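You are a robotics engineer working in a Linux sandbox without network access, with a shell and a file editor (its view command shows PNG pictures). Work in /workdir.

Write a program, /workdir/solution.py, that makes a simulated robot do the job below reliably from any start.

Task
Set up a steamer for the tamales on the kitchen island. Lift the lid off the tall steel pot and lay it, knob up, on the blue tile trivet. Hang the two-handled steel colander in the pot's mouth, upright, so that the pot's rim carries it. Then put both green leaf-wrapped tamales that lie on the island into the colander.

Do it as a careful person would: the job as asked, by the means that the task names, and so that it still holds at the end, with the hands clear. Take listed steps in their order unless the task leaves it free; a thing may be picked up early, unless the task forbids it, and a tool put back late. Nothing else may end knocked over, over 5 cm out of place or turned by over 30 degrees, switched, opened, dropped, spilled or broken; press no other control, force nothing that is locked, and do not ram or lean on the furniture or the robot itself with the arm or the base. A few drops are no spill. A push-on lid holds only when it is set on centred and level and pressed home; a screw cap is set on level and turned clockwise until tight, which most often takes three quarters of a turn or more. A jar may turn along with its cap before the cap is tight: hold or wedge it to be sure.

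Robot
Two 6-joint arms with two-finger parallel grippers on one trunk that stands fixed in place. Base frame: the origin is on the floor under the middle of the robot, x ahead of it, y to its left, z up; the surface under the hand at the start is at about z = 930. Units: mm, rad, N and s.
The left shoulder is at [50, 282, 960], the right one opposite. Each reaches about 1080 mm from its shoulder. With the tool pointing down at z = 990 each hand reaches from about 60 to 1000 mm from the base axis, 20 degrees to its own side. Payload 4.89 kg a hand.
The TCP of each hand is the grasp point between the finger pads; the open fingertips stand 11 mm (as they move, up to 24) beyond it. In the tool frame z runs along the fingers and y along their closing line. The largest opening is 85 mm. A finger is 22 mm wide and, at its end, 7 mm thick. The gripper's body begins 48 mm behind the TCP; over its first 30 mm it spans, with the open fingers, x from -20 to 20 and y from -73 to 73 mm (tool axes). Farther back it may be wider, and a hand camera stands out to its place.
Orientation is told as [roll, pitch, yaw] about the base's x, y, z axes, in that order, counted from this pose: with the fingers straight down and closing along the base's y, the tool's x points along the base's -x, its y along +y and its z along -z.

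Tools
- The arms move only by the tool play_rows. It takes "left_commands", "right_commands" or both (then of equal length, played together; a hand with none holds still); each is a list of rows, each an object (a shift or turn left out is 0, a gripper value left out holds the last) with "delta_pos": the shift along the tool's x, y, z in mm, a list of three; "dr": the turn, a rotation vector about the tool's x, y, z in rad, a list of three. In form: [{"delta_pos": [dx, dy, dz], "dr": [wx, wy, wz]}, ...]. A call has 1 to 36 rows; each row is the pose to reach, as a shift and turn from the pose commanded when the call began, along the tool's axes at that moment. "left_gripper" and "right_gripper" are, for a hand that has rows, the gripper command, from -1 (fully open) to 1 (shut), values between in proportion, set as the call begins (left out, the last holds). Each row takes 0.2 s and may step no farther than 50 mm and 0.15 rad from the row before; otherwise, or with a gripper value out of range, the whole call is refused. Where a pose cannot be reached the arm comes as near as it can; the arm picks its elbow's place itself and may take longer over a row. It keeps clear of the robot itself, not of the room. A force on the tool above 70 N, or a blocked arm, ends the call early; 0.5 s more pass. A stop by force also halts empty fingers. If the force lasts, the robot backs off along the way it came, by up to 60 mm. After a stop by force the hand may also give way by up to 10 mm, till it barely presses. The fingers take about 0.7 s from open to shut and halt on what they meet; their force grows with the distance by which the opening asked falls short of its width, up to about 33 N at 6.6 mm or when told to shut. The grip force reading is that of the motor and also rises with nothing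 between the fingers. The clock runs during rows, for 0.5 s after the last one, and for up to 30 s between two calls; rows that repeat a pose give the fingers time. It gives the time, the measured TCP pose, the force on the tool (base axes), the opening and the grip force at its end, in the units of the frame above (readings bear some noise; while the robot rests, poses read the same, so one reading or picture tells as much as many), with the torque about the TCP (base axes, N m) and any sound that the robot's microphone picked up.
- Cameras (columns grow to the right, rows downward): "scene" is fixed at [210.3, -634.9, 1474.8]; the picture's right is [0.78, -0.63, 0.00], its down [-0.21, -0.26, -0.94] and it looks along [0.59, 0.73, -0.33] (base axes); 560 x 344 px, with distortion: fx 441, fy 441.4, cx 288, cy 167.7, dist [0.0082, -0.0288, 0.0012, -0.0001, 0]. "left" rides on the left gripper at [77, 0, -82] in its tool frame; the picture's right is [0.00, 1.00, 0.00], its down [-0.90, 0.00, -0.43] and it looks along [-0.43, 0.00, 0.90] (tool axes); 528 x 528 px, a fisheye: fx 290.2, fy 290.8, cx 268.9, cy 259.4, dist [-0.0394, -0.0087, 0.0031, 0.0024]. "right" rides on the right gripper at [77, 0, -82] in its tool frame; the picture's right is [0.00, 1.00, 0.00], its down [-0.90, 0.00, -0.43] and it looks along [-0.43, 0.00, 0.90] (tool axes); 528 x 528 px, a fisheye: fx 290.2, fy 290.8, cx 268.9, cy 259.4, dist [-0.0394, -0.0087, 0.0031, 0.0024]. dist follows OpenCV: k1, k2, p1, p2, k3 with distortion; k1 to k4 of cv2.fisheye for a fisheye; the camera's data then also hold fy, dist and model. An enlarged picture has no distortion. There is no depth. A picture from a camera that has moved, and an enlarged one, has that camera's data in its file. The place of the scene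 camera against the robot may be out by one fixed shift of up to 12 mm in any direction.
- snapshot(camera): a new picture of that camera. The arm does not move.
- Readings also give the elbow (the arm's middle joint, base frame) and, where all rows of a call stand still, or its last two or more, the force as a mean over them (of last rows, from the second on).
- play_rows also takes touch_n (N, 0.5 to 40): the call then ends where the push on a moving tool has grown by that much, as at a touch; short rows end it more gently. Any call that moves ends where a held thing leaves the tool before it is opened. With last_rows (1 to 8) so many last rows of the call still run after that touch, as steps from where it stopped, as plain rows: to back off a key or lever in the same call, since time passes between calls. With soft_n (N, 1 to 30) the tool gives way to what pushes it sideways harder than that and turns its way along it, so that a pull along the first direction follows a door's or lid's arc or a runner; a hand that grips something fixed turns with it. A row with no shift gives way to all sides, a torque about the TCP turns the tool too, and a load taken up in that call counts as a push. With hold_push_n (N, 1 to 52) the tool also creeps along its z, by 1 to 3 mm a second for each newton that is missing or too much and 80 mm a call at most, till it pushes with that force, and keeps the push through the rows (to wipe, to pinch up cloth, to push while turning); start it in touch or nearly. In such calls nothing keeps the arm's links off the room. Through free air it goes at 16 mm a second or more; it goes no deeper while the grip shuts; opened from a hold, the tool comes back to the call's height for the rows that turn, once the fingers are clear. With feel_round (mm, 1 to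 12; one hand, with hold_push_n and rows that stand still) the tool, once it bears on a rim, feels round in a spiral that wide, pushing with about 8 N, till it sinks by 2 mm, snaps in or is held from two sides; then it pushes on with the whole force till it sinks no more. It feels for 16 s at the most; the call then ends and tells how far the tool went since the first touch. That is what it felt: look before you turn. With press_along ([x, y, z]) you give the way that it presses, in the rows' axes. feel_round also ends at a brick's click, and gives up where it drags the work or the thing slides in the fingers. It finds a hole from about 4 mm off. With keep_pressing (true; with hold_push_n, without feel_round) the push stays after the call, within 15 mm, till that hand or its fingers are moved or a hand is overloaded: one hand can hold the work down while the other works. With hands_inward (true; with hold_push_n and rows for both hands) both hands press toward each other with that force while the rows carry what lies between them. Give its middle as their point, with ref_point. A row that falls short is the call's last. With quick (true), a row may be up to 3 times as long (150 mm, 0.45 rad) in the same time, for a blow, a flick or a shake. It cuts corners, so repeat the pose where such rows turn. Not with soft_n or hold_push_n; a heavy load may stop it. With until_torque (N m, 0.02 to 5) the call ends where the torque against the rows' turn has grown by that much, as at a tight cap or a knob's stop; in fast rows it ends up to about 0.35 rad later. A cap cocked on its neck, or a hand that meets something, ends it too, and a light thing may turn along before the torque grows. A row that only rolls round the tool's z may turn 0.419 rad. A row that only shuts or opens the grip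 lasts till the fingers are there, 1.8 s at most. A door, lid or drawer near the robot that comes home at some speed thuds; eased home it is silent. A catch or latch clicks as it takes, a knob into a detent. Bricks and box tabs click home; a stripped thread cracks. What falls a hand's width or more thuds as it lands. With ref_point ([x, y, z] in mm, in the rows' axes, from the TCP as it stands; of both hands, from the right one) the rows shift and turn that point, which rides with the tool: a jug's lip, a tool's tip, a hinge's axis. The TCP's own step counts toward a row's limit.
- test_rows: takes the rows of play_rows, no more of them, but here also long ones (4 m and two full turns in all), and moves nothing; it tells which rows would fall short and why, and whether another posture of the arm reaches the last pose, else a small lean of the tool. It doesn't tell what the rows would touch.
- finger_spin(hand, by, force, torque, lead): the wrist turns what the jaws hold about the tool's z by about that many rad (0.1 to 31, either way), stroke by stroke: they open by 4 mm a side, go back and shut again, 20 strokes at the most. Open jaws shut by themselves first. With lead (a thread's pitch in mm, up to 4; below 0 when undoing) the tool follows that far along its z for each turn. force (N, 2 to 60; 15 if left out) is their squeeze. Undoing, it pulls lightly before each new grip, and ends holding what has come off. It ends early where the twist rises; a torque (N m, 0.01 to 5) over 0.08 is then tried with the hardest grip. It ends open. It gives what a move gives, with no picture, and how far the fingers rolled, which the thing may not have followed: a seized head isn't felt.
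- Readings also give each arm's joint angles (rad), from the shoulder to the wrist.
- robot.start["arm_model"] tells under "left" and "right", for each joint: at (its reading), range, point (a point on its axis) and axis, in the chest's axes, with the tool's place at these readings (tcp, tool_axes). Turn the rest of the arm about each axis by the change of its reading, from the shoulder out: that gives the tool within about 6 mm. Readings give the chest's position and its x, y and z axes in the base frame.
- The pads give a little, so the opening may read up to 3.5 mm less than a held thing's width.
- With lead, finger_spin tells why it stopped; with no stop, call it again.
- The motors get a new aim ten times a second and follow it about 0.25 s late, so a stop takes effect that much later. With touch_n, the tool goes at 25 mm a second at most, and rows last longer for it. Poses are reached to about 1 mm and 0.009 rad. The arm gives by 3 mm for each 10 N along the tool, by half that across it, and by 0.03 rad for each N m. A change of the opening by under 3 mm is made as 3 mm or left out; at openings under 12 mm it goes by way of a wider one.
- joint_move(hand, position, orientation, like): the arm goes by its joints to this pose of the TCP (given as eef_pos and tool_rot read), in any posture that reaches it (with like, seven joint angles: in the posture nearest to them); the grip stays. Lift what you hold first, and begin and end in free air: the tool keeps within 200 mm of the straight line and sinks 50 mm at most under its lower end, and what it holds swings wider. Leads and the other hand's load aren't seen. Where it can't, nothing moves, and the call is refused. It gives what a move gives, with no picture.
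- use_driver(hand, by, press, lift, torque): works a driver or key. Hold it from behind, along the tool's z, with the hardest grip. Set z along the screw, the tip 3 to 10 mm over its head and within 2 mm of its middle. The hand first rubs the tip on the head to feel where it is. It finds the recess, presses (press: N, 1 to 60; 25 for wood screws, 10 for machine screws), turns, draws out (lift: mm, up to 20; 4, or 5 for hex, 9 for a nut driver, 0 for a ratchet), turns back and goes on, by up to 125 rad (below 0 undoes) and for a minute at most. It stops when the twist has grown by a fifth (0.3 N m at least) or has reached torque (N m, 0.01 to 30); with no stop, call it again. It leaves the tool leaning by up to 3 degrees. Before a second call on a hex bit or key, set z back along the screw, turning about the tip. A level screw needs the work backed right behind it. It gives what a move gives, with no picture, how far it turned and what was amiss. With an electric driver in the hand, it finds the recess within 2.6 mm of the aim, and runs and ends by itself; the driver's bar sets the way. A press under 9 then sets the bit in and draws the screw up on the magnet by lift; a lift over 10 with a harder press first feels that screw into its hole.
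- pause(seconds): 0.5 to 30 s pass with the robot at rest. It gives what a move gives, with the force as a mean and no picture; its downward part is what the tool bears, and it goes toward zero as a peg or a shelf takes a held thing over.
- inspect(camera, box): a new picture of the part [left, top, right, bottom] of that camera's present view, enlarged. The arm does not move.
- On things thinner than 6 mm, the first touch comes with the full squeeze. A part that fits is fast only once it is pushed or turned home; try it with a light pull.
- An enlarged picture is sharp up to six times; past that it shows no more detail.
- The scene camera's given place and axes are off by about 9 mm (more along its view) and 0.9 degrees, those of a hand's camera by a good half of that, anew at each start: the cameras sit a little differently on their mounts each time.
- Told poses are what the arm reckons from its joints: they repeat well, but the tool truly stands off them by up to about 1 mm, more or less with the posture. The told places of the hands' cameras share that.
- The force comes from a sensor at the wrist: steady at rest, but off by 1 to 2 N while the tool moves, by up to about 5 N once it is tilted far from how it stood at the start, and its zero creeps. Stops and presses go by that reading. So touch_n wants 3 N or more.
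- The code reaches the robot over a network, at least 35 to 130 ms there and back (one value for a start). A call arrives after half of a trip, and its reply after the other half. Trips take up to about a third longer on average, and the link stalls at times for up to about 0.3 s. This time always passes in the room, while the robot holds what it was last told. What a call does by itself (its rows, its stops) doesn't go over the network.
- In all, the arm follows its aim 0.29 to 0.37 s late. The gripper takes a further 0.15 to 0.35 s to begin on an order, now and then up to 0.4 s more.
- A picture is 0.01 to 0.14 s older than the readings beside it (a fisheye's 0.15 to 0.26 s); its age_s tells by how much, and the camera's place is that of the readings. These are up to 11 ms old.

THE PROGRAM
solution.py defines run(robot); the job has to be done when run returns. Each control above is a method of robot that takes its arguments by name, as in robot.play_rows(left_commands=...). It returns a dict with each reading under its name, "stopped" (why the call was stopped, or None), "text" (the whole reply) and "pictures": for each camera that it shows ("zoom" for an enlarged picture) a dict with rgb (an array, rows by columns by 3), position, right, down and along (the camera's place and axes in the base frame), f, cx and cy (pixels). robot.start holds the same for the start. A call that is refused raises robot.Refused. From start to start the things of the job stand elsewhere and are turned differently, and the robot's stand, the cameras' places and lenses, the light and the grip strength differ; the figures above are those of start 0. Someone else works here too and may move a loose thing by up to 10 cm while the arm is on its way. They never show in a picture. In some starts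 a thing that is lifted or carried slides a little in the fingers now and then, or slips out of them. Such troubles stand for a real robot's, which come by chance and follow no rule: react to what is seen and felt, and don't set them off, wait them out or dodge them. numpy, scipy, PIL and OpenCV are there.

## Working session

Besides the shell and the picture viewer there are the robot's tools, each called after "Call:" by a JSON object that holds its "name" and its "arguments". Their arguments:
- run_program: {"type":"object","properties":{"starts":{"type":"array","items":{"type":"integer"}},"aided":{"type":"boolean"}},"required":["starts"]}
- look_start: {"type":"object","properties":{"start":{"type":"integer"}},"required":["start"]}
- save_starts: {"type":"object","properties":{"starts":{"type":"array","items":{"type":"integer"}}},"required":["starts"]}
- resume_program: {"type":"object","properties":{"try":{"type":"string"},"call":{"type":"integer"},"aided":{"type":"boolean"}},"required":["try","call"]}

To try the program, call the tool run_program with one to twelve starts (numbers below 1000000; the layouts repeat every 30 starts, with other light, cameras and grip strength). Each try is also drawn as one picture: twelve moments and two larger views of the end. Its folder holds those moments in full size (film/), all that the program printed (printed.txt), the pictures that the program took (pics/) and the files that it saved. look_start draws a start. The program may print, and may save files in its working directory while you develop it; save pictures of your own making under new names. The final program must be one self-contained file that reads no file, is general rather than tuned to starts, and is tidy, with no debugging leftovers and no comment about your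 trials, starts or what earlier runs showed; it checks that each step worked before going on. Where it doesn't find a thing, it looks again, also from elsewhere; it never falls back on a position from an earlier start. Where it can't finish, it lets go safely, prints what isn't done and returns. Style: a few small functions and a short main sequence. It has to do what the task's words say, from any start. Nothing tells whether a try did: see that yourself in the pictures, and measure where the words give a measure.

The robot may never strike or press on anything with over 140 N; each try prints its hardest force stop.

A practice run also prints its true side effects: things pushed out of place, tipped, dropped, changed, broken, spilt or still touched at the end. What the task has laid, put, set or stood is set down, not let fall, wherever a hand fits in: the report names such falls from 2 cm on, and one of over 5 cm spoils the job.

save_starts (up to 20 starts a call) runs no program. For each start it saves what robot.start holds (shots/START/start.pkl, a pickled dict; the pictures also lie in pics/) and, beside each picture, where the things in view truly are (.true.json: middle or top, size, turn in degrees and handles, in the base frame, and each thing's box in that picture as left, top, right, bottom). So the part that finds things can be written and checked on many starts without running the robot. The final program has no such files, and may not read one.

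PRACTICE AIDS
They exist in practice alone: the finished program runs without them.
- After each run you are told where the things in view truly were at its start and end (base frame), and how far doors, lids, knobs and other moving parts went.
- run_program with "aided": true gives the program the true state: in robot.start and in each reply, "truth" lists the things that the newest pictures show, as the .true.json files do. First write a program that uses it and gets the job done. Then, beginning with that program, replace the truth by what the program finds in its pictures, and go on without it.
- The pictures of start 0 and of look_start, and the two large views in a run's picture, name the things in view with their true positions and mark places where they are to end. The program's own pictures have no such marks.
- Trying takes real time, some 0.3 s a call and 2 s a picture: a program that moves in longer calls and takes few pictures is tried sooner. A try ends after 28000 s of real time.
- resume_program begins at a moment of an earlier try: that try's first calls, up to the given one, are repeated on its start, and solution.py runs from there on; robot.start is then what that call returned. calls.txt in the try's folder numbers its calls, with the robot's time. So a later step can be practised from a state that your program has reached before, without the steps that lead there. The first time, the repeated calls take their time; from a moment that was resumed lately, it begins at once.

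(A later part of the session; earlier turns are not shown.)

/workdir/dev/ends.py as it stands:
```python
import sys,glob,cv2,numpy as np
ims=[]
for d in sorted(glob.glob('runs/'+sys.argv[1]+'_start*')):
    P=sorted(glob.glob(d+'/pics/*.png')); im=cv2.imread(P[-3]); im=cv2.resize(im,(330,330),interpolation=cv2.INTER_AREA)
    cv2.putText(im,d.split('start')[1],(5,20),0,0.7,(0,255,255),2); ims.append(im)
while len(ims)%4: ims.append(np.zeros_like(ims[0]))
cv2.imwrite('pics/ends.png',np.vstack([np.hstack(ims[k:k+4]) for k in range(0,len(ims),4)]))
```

View /workdir/pics/e420.png

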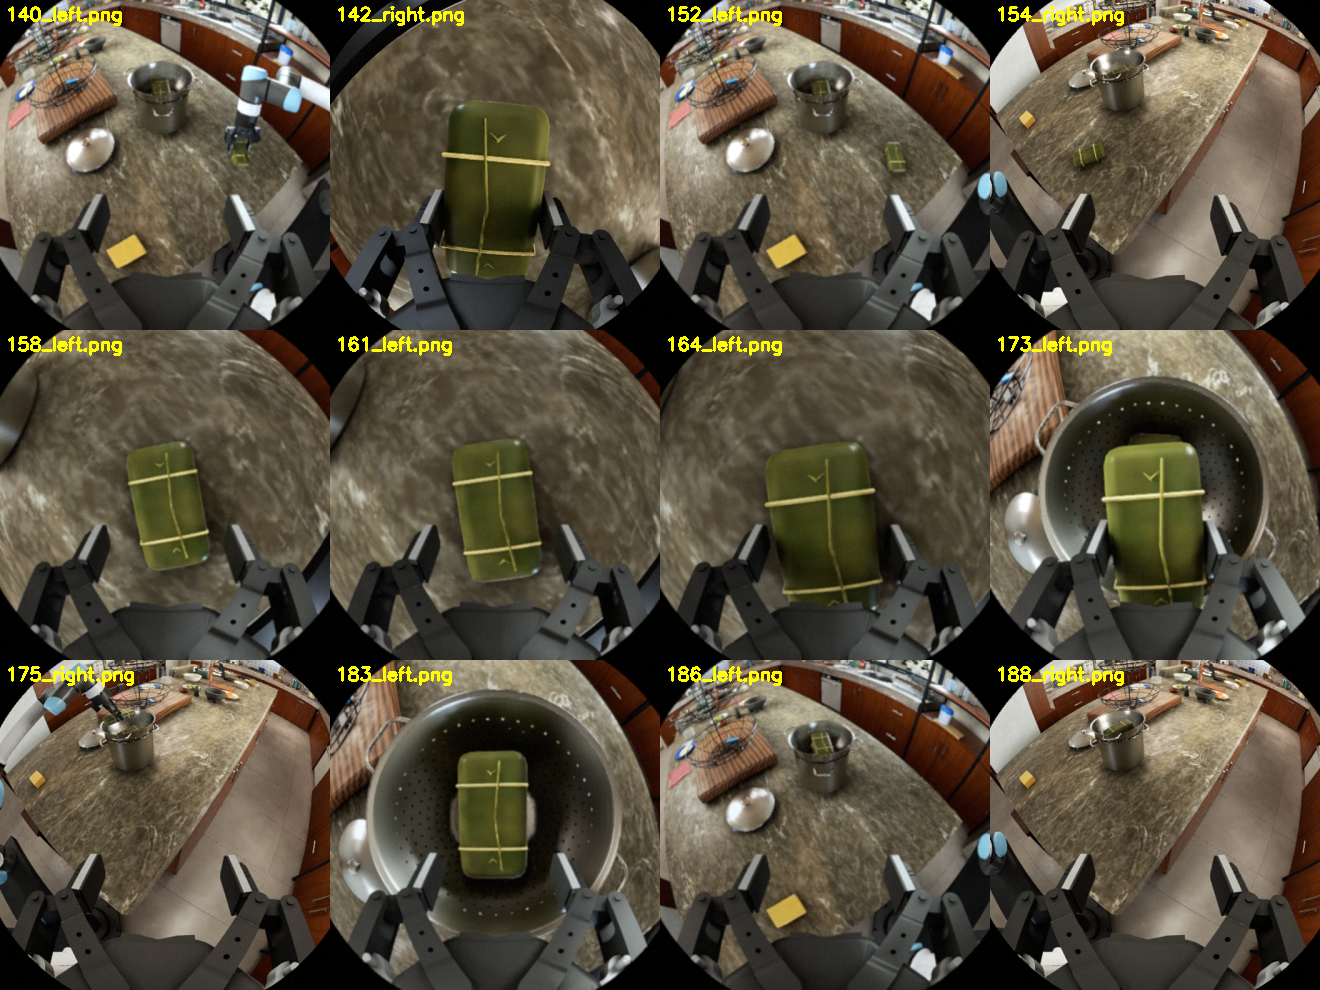

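Call:
{"name": "run_program", "arguments": {"starts": [440,441,442,443,444,445,446,447,448,449]}}

```text
start 440: the program ran to its end; ended at 234 s after 134 calls; force stops 0; side effects: none; picture: runs/088_start440/film.png
truly, at the start (base frame, mm): stock pot lid middle [895.0, -3.0, 1123.0], turned -19.0 degrees; tile trivet middle [606.0, 314.0, 934.0], turned 49.0 degrees; colander middle [467.0, 20.0, 992.0], turned 90.0 degrees; stock pot middle [895.0, -3.0, 1016.0], turned -19.0 degrees; leaf-wrapped tamal middle [493.0, -224.0, 944.0], turned 103.0 degrees; leaf-wrapped tamal middle [815.0, -305.0, 944.0], turned -20.0 degrees; block of cheese middle [437.0, 320.0, 950.0]
truly, at the end (base frame, mm): stock pot lid middle [605.0, 315.0, 965.0], turned 47.0 degrees; tile trivet middle [606.0, 314.0, 934.0], turned 49.0 degrees; colander middle [896.0, -3.0, 1087.0], turned 118.0 degrees; stock pot middle [895.0, -3.0, 1016.0], turned -19.0 degrees; leaf-wrapped tamal middle [896.0, -3.0, 1079.0], turned 148.0 degrees; leaf-wrapped tamal middle [895.0, -5.0, 1107.0], turned 11.0 degrees

start 441: the program ran to its end; ended at 384 s after 181 calls; force stops 0; side effects: none; picture: runs/088_start441/film.png
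truly, at the start (base frame, mm): stock pot lid middle [912.0, 134.0, 1123.0], turned -162.0 degrees; tile trivet middle [802.0, 415.0, 934.0], turned -37.0 degrees; colander middle [493.0, 111.0, 992.0], turned -13.0 degrees; stock pot middle [912.0, 134.0, 1016.0], turned -162.0 degrees; leaf-wrapped tamal middle [777.0, -131.0, 944.0], turned -10.0 degrees; leaf-wrapped tamal middle [800.0, -234.0, 944.0], turned 10.0 degrees
truly, at the end (base frame, mm): stock pot lid middle [801.0, 417.0, 965.0], turned -107.0 degrees; tile trivet middle [802.0, 415.0, 934.0], turned -37.0 degrees; colander middle [912.0, 134.0, 1087.0], turned -50.0 degrees; stock pot middle [912.0, 134.0, 1016.0], turned -162.0 degrees; leaf-wrapped tamal middle [914.0, 133.0, 1079.0], turned 8.0 degrees; leaf-wrapped tamal middle [916.0, 133.0, 1107.0], turned 161.0 degrees
The tamal is not where it was.

start 442: the program ran to its end; ended at 331 s after 167 calls; force stops 0; side effects: none; picture: runs/088_start442/film.png
truly, at the start (base frame, mm): stock pot lid middle [944.0, 171.0, 1123.0], turned -4.0 degrees; tile trivet middle [862.0, 413.0, 934.0], turned -112.0 degrees; colander middle [600.0, -13.0, 992.0], turned -124.0 degrees; stock pot middle [944.0, 171.0, 1016.0], turned -4.0 degrees; leaf-wrapped tamal middle [886.0, -70.0, 944.0], turned -170.0 degrees; leaf-wrapped tamal middle [882.0, -207.0, 944.0], turned 116.0 degrees
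truly, at the end (base frame, mm): stock pot lid middle [857.0, 409.0, 965.0], turned 48.0 degrees; tile trivet middle [862.0, 413.0, 934.0], turned -112.0 degrees; colander middle [942.0, 167.0, 1088.0], turned -148.0 degrees; stock pot middle [944.0, 171.0, 1016.0], turned -3.0 degrees; leaf-wrapped tamal middle [943.0, 171.0, 1107.0], turned -170.0 degrees; leaf-wrapped tamal middle [942.0, 170.0, 1079.0], turned 160.0 degrees

start 443: the program ran to its end; ended at 241 s after 134 calls; force stops 0; side effects: none; picture: runs/088_start443/film.png
truly, at the start (base frame, mm): stock pot lid middle [896.0, 13.0, 1123.0], turned -99.0 degrees; tile trivet middle [841.0, 356.0, 934.0], turned -102.0 degrees; colander middle [492.0, 59.0, 992.0], turned 76.0 degrees; stock pot middle [896.0, 13.0, 1016.0], turned -99.0 degrees; leaf-wrapped tamal middle [614.0, -319.0, 944.0], turned 8.0 degrees; leaf-wrapped tamal middle [857.0, -302.0, 944.0], turned -114.0 degrees; block of cheese middle [565.0, 320.0, 950.0]
truly, at the end (base frame, mm): stock pot lid middle [838.0, 353.0, 965.0], turned -112.0 degrees; tile trivet middle [841.0, 356.0, 934.0], turned -103.0 degrees; colander middle [896.0, 13.0, 1087.0], turned 94.0 degrees; stock pot middle [896.0, 13.0, 1016.0], turned -99.0 degrees; leaf-wrapped tamal middle [901.0, 18.0, 1079.0], turned -10.0 degrees; leaf-wrapped tamal middle [895.0, 11.0, 1106.0], turned -143.0 degrees

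start 444: the program ran to its end; ended at 302 s after 160 calls; force stops 0; side effects: none; picture: runs/088_start444/film.png
truly, at the start (base frame, mm): stock pot lid middle [804.0, -8.0, 1123.0], turned -10.0 degrees; tile trivet middle [682.0, 288.0, 934.0], turned -167.0 degrees; colander middle [481.0, 41.0, 992.0], turned -179.0 degrees; stock pot middle [804.0, -8.0, 1016.0], turned -10.0 degrees; leaf-wrapped tamal middle [630.0, -263.0, 944.0], turned -70.0 degrees; leaf-wrapped tamal middle [912.0, -301.0, 944.0], turned 102.0 degrees; block of cheese middle [453.0, 320.0, 950.0]
truly, at the end (base frame, mm): stock pot lid middle [680.0, 289.0, 965.0], turned 26.0 degrees; tile trivet middle [682.0, 288.0, 934.0], turned -167.0 degrees; colander middle [804.0, -6.0, 1087.0], turned -153.0 degrees; stock pot middle [804.0, -8.0, 1016.0], turned -10.0 degrees; leaf-wrapped tamal middle [805.0, -8.0, 1107.0], turned -38.0 degrees; leaf-wrapped tamal middle [807.0, -7.0, 1079.0], turned -179.0 degrees
The right arm did not get there: stopped in row 4 (right hand): the held thing left the tool; the commanded pose is now the measured one.

start 445: the program ran to its end; ended at 338 s after 163 calls; force stops 0; side effects: none; picture: runs/088_start445/film.png
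truly, at the start (base frame, mm): stock pot lid middle [1063.0, -217.0, 1123.0], turned -11.0 degrees; tile trivet middle [897.0, 209.0, 934.0], turned -90.0 degrees; colander middle [505.0, -202.0, 992.0], turned 0.0 degrees; stock pot middle [1063.0, -217.0, 1016.0], turned -11.0 degrees; leaf-wrapped tamal middle [577.0, -484.0, 944.0], turned 153.0 degrees; leaf-wrapped tamal middle [900.0, -449.0, 944.0], turned 144.0 degrees; block of cheese middle [599.0, 120.0, 950.0]
truly, at the end (base frame, mm): stock pot lid middle [892.0, 208.0, 965.0], turned 100.0 degrees; tile trivet middle [897.0, 209.0, 934.0], turned -90.0 degrees; colander middle [1060.0, -219.0, 1087.0], turned 54.0 degrees; stock pot middle [1061.0, -220.0, 1016.0], turned -13.0 degrees; leaf-wrapped tamal middle [1047.0, -221.0, 1078.0], turned 174.0 degrees; leaf-wrapped tamal middle [1071.0, -222.0, 1101.0], turned 173.0 degrees

start 446: the program ran to its end; ended at 261 s after 138 calls; force stops 0; side effects: none; picture: runs/088_start446/film.png
truly, at the start (base frame, mm): stock pot lid middle [830.0, 46.0, 1123.0], turned 90.0 degrees; tile trivet middle [928.0, 307.0, 934.0], turned -171.0 degrees; colander middle [525.0, 83.0, 992.0], turned 115.0 degrees; stock pot middle [830.0, 46.0, 1016.0], turned 90.0 degrees; leaf-wrapped tamal middle [464.0, -192.0, 944.0], turned 20.0 degrees; leaf-wrapped tamal middle [744.0, -189.0, 944.0], turned -32.0 degrees
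truly, at the end (base frame, mm): stock pot lid middle [924.0, 309.0, 965.0], turned 120.0 degrees; tile trivet middle [928.0, 307.0, 934.0], turned -171.0 degrees; colander middle [830.0, 46.0, 1087.0], turned 84.0 degrees; stock pot middle [830.0, 46.0, 1016.0], turned 90.0 degrees; leaf-wrapped tamal middle [832.0, 46.0, 1079.0], turned -4.0 degrees; leaf-wrapped tamal middle [827.0, 43.0, 1106.0], turned 10.0 degrees

start 447: the program ran to its end; ended at 377 s after 190 calls; force stops 0; side effects: none; picture: runs/088_start447/film.png
truly, at the start (base frame, mm): stock pot lid middle [913.0, 102.0, 1123.0], turned 85.0 degrees; tile trivet middle [684.0, 338.0, 934.0], turned -97.0 degrees; colander middle [490.0, 46.0, 992.0], turned 6.0 degrees; stock pot middle [913.0, 102.0, 1016.0], turned 85.0 degrees; leaf-wrapped tamal middle [441.0, -303.0, 944.0], turned -180.0 degrees; leaf-wrapped tamal middle [1004.0, -202.0, 944.0], turned -91.0 degrees; block of cheese middle [489.0, 320.0, 950.0]
truly, at the end (base frame, mm): stock pot lid middle [683.0, 338.0, 965.0], turned 152.0 degrees; tile trivet middle [684.0, 338.0, 934.0], turned -97.0 degrees; colander middle [911.0, 102.0, 1087.0], turned 75.0 degrees; stock pot middle [913.0, 102.0, 1016.0], turned 85.0 degrees; leaf-wrapped tamal middle [907.0, 104.0, 1079.0], turned -23.0 degrees; leaf-wrapped tamal middle [908.0, 99.0, 1107.0], turned -23.0 degrees
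The left arm did not get there: stopped in row 5 (left hand): the held thing left the tool; the commanded pose is now the measured one.

start 448: the program ran to its end; ended at 313 s after 171 calls; force stops 0; side effects: none; picture: runs/088_start448/film.png
truly, at the start (base frame, mm): stock pot lid middle [895.0, 85.0, 1123.0], turned -173.0 degrees; tile trivet middle [699.0, 370.0, 934.0], turned -105.0 degrees; colander middle [561.0, -59.0, 992.0], turned -90.0 degrees; stock pot middle [895.0, 85.0, 1016.0], turned -173.0 degrees; leaf-wrapped tamal middle [844.0, -267.0, 944.0], turned 170.0 degrees; leaf-wrapped tamal middle [1061.0, -195.0, 944.0], turned 80.0 degrees
truly, at the end (base frame, mm): stock pot lid middle [699.0, 370.0, 965.0], turned -172.0 degrees; tile trivet middle [699.0, 370.0, 934.0], turned -105.0 degrees; colander middle [892.0, 85.0, 1087.0], turned -51.0 degrees; stock pot middle [895.0, 85.0, 1016.0], turned -173.0 degrees; leaf-wrapped tamal middle [879.0, 84.0, 1077.0], turned -174.0 degrees; leaf-wrapped tamal middle [901.0, 86.0, 1100.0], turned 35.0 degrees
The colander is not where it was.
The right arm did not get there: it fell short.

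start 449: the program ran to its end; ended at 414 s after 204 calls; force stops 0; side effects: none; picture: runs/088_start449/film.png
truly, at the start (base frame, mm): stock pot lid middle [968.0, 72.0, 1123.0], turned 177.0 degrees; tile trivet middle [883.0, 331.0, 934.0], turned 71.0 degrees; colander middle [593.0, 36.0, 992.0], turned -96.0 degrees; stock pot middle [968.0, 72.0, 1016.0], turned 177.0 degrees; leaf-wrapped tamal middle [840.0, -205.0, 944.0], turned -131.0 degrees; leaf-wrapped tamal middle [1075.0, -234.0, 944.0], turned 33.0 degrees
truly, at the end (base frame, mm): stock pot lid middle [880.0, 328.0, 965.0], turned 161.0 degrees; tile trivet middle [883.0, 331.0, 934.0], turned 71.0 degrees; colander middle [969.0, 71.0, 1087.0], turned -129.0 degrees; stock pot middle [968.0, 72.0, 1016.0], turned 178.0 degrees; leaf-wrapped tamal middle [968.0, 70.0, 1107.0], turned -23.0 degrees; leaf-wrapped tamal middle [965.0, 72.0, 1079.0], turned 158.0 degrees
The tamal is not where it was.
```

```bash
cd /workdir; cmp solution.py final_086.py && cmp solution.py runs/088_start449/solution.py && echo "solution.py = tested file"; python3 dev/ends.py 088; for s in 086_start423 087_start436 087_start438 088_start444 088_start447; do echo "== $s"; ls runs/$s/pics/*.png | xargs -n1 basename | sed 's/.png//' | tail -n +10 | tr '\n' ' '; echo; done
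python3 - <<'EOF'
import cv2,numpy as np
ims=[]
for s in '086_start423 087_start436 087_start438 088_start444 088_start447 088_start445'.split():
    im=cv2.imread(f'runs/{s}/film.png')[:600]; im=cv2.resize(im,None,fx=0.75,fy=0.75,interpolation=cv2.INTER_AREA)
    cv2.putText(im,s[-3:],(90,22),0,0.8,(0,255,255),2); ims.append(im)
cv2.imwrite('pics/slips.png',np.vstack([np.hstack(ims[k:k+2]) for k in range(0,6,2)]))
EOF
```

```text
solution.py = tested file
== 086_start423
023_left 026_left 030_left 038_left 040_right 050_left 053_right 057_left 060_left 064_left 072_left 074_right 084_left 086_right 090_left 093_left 097_left 107_left 110_right 118_left 122_left 124_right 128_right 131_right 134_right 144_left 146_right 155_left 157_right 161_left 164_left 167_left 176_left 178_right 186_left 190_left 192_right 195_left 198_left 202_left 211_left 213_right 220_left 224_left 226_right 
== 087_start436
024_left 028_left 032_left 040_left 042_right 053_left 055_right 059_right 064_left 067_left 071_left 079_left 081_right 091_left 093_right 097_left 104_left 107_left 109_right 113_right 116_right 119_right 133_right 137_left 139_right 142_left 146_left 149_left 158_left 160_right 168_left 172_left 174_right 177_right 180_right 184_right 193_left 195_right 202_right 206_left 208_right 
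== 087_start438
023_left 026_left 030_left 038_left 040_right 050_left 052_right 056_left 059_left 063_left 071_left 073_right 084_left 086_right 091_left 094_left 098_left 112_left 117_left 119_right 123_right 126_right 129_right 138_left 141_right 151_left 153_right 157_left 160_left 163_left 172_left 174_right 182_left 185_left 187_right 192_left 195_left 198_left 207_left 209_right 217_left 221_left 223_right 
== 088_start444
024_right 028_right 032_right 040_left 042_right 053_left 056_right 060_right 063_right 067_right 075_left 077_right 087_left 089_right 093_right 096_right 100_right 112_right 116_left 118_right 122_right 125_right 128_right 137_left 140_right 148_right 153_left 155_right 158_left 161_left 165_left 174_left 176_right 183_left 187_left 189_right 
== 088_start447
024_left 028_left 032_left 040_left 042_right 052_left 054_right 058_left 061_left 065_left 073_left 075_right 085_left 087_right 092_left 095_left 099_left 113_left 118_left 120_right 124_right 127_right 130_right 139_left 142_right 151_left 153_right 157_left 160_left 163_left 172_left 174_right 182_left 185_left 187_right 191_left 194_left 197_left 206_left 208_right 215_left 219_left 221_right 
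```

View /workdir/pics/ends.png

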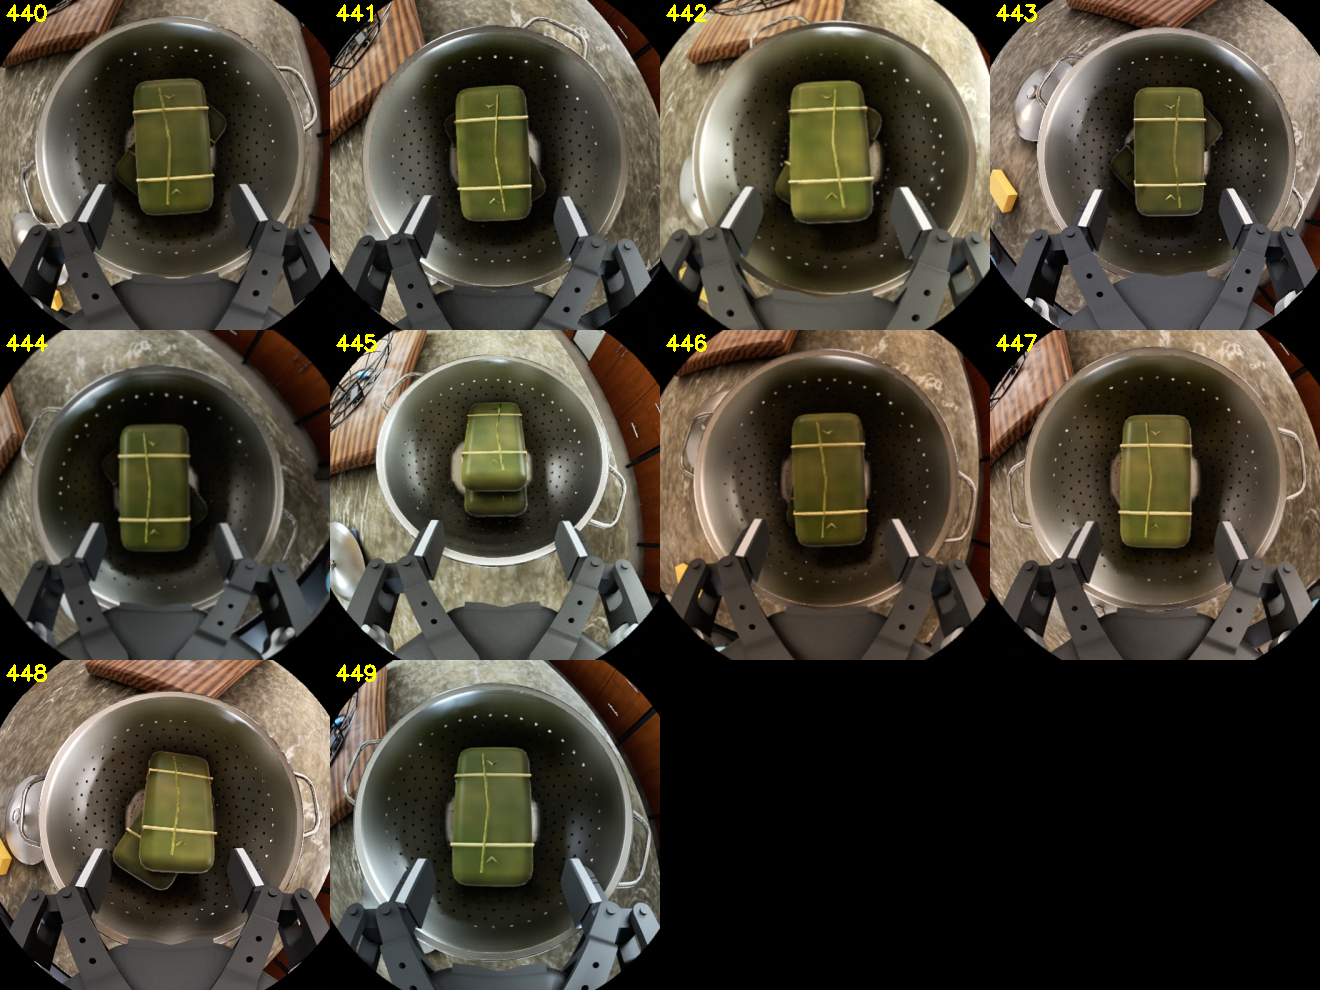

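View /workdir/pics/slips.png

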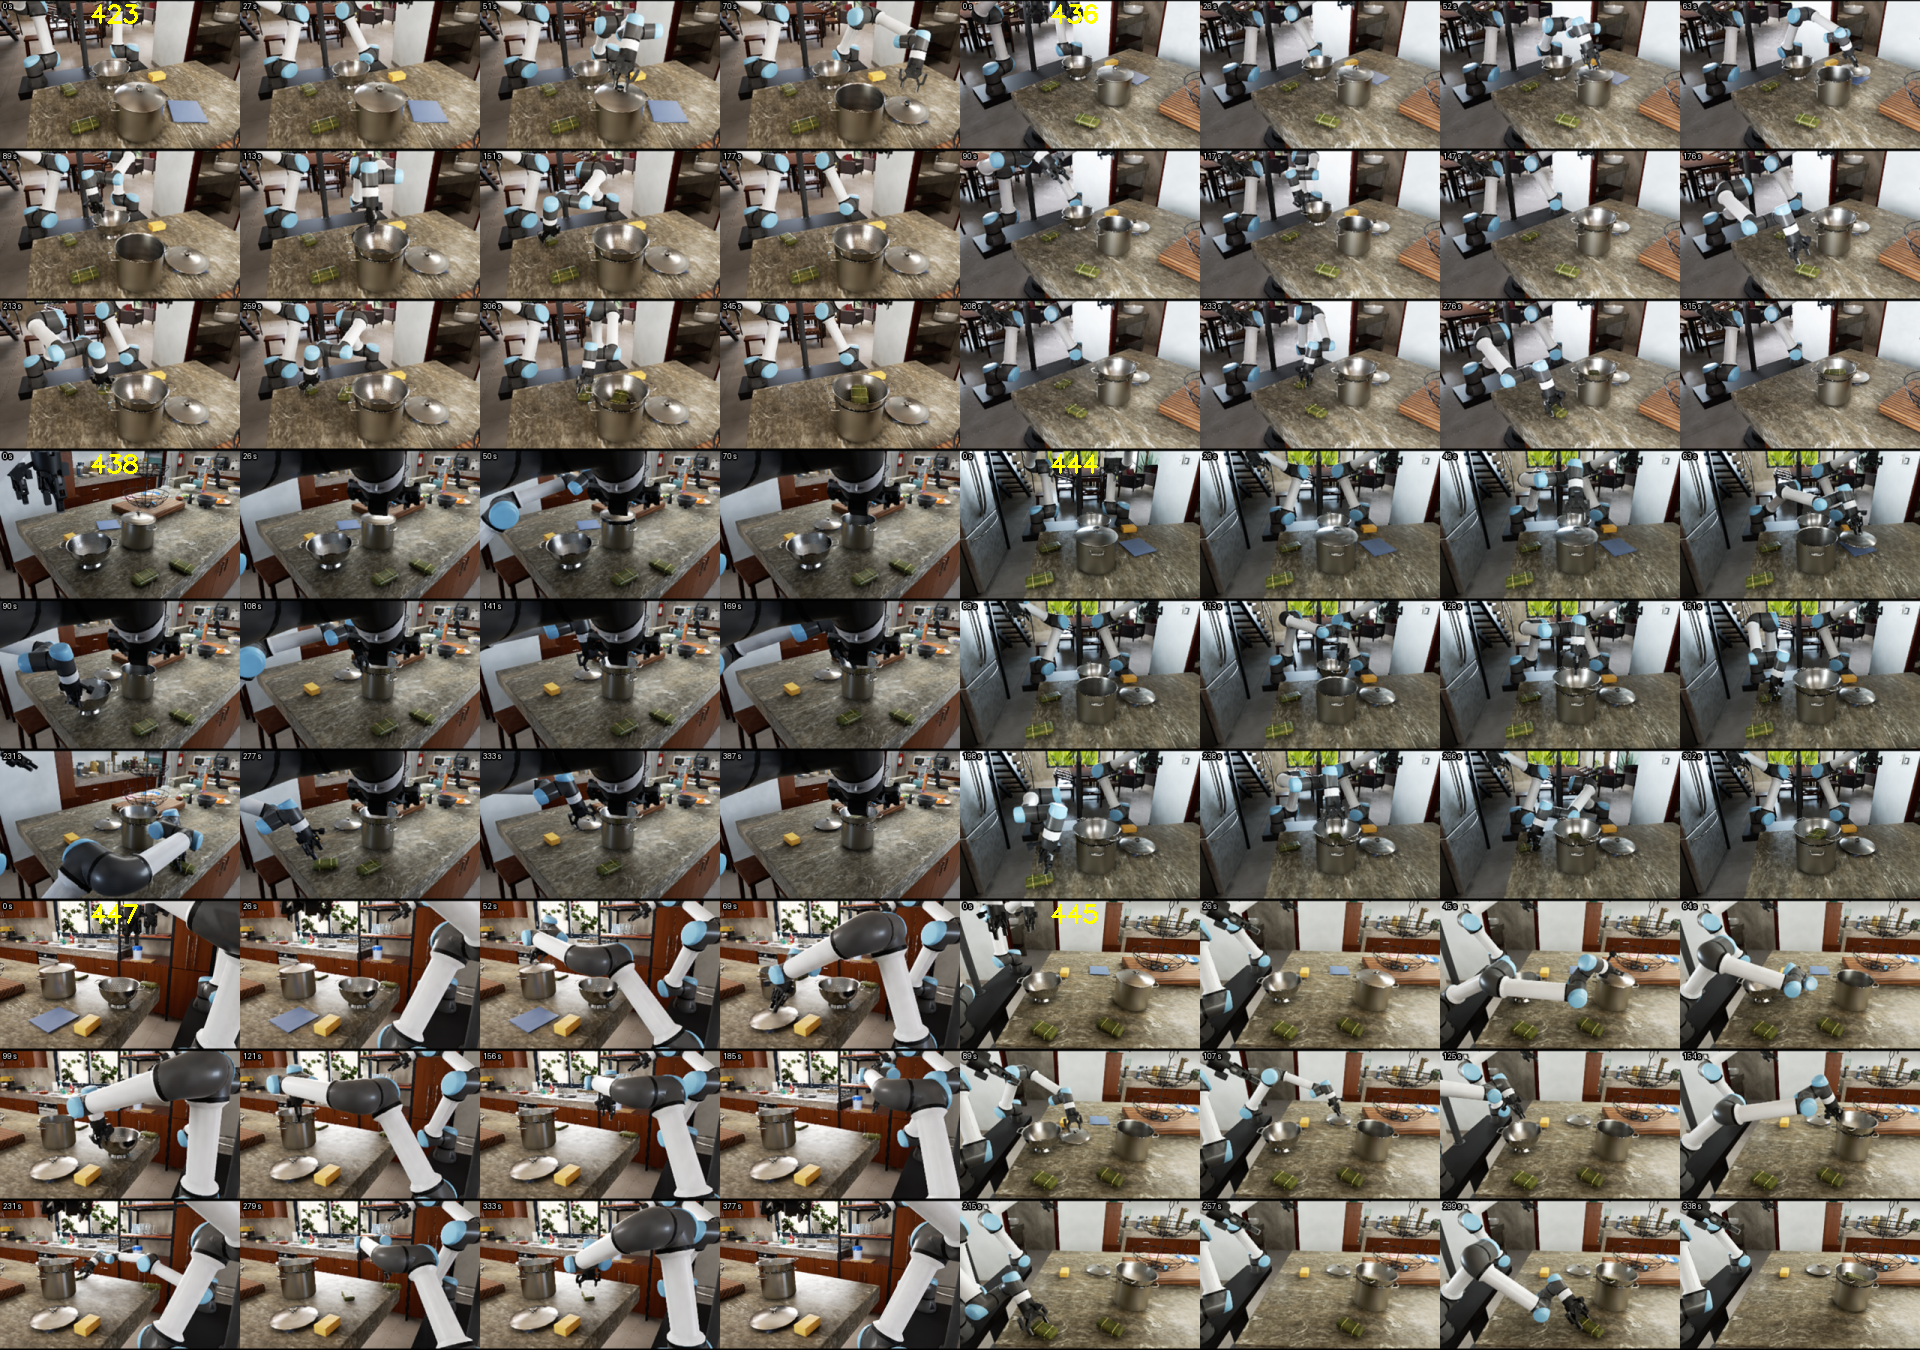

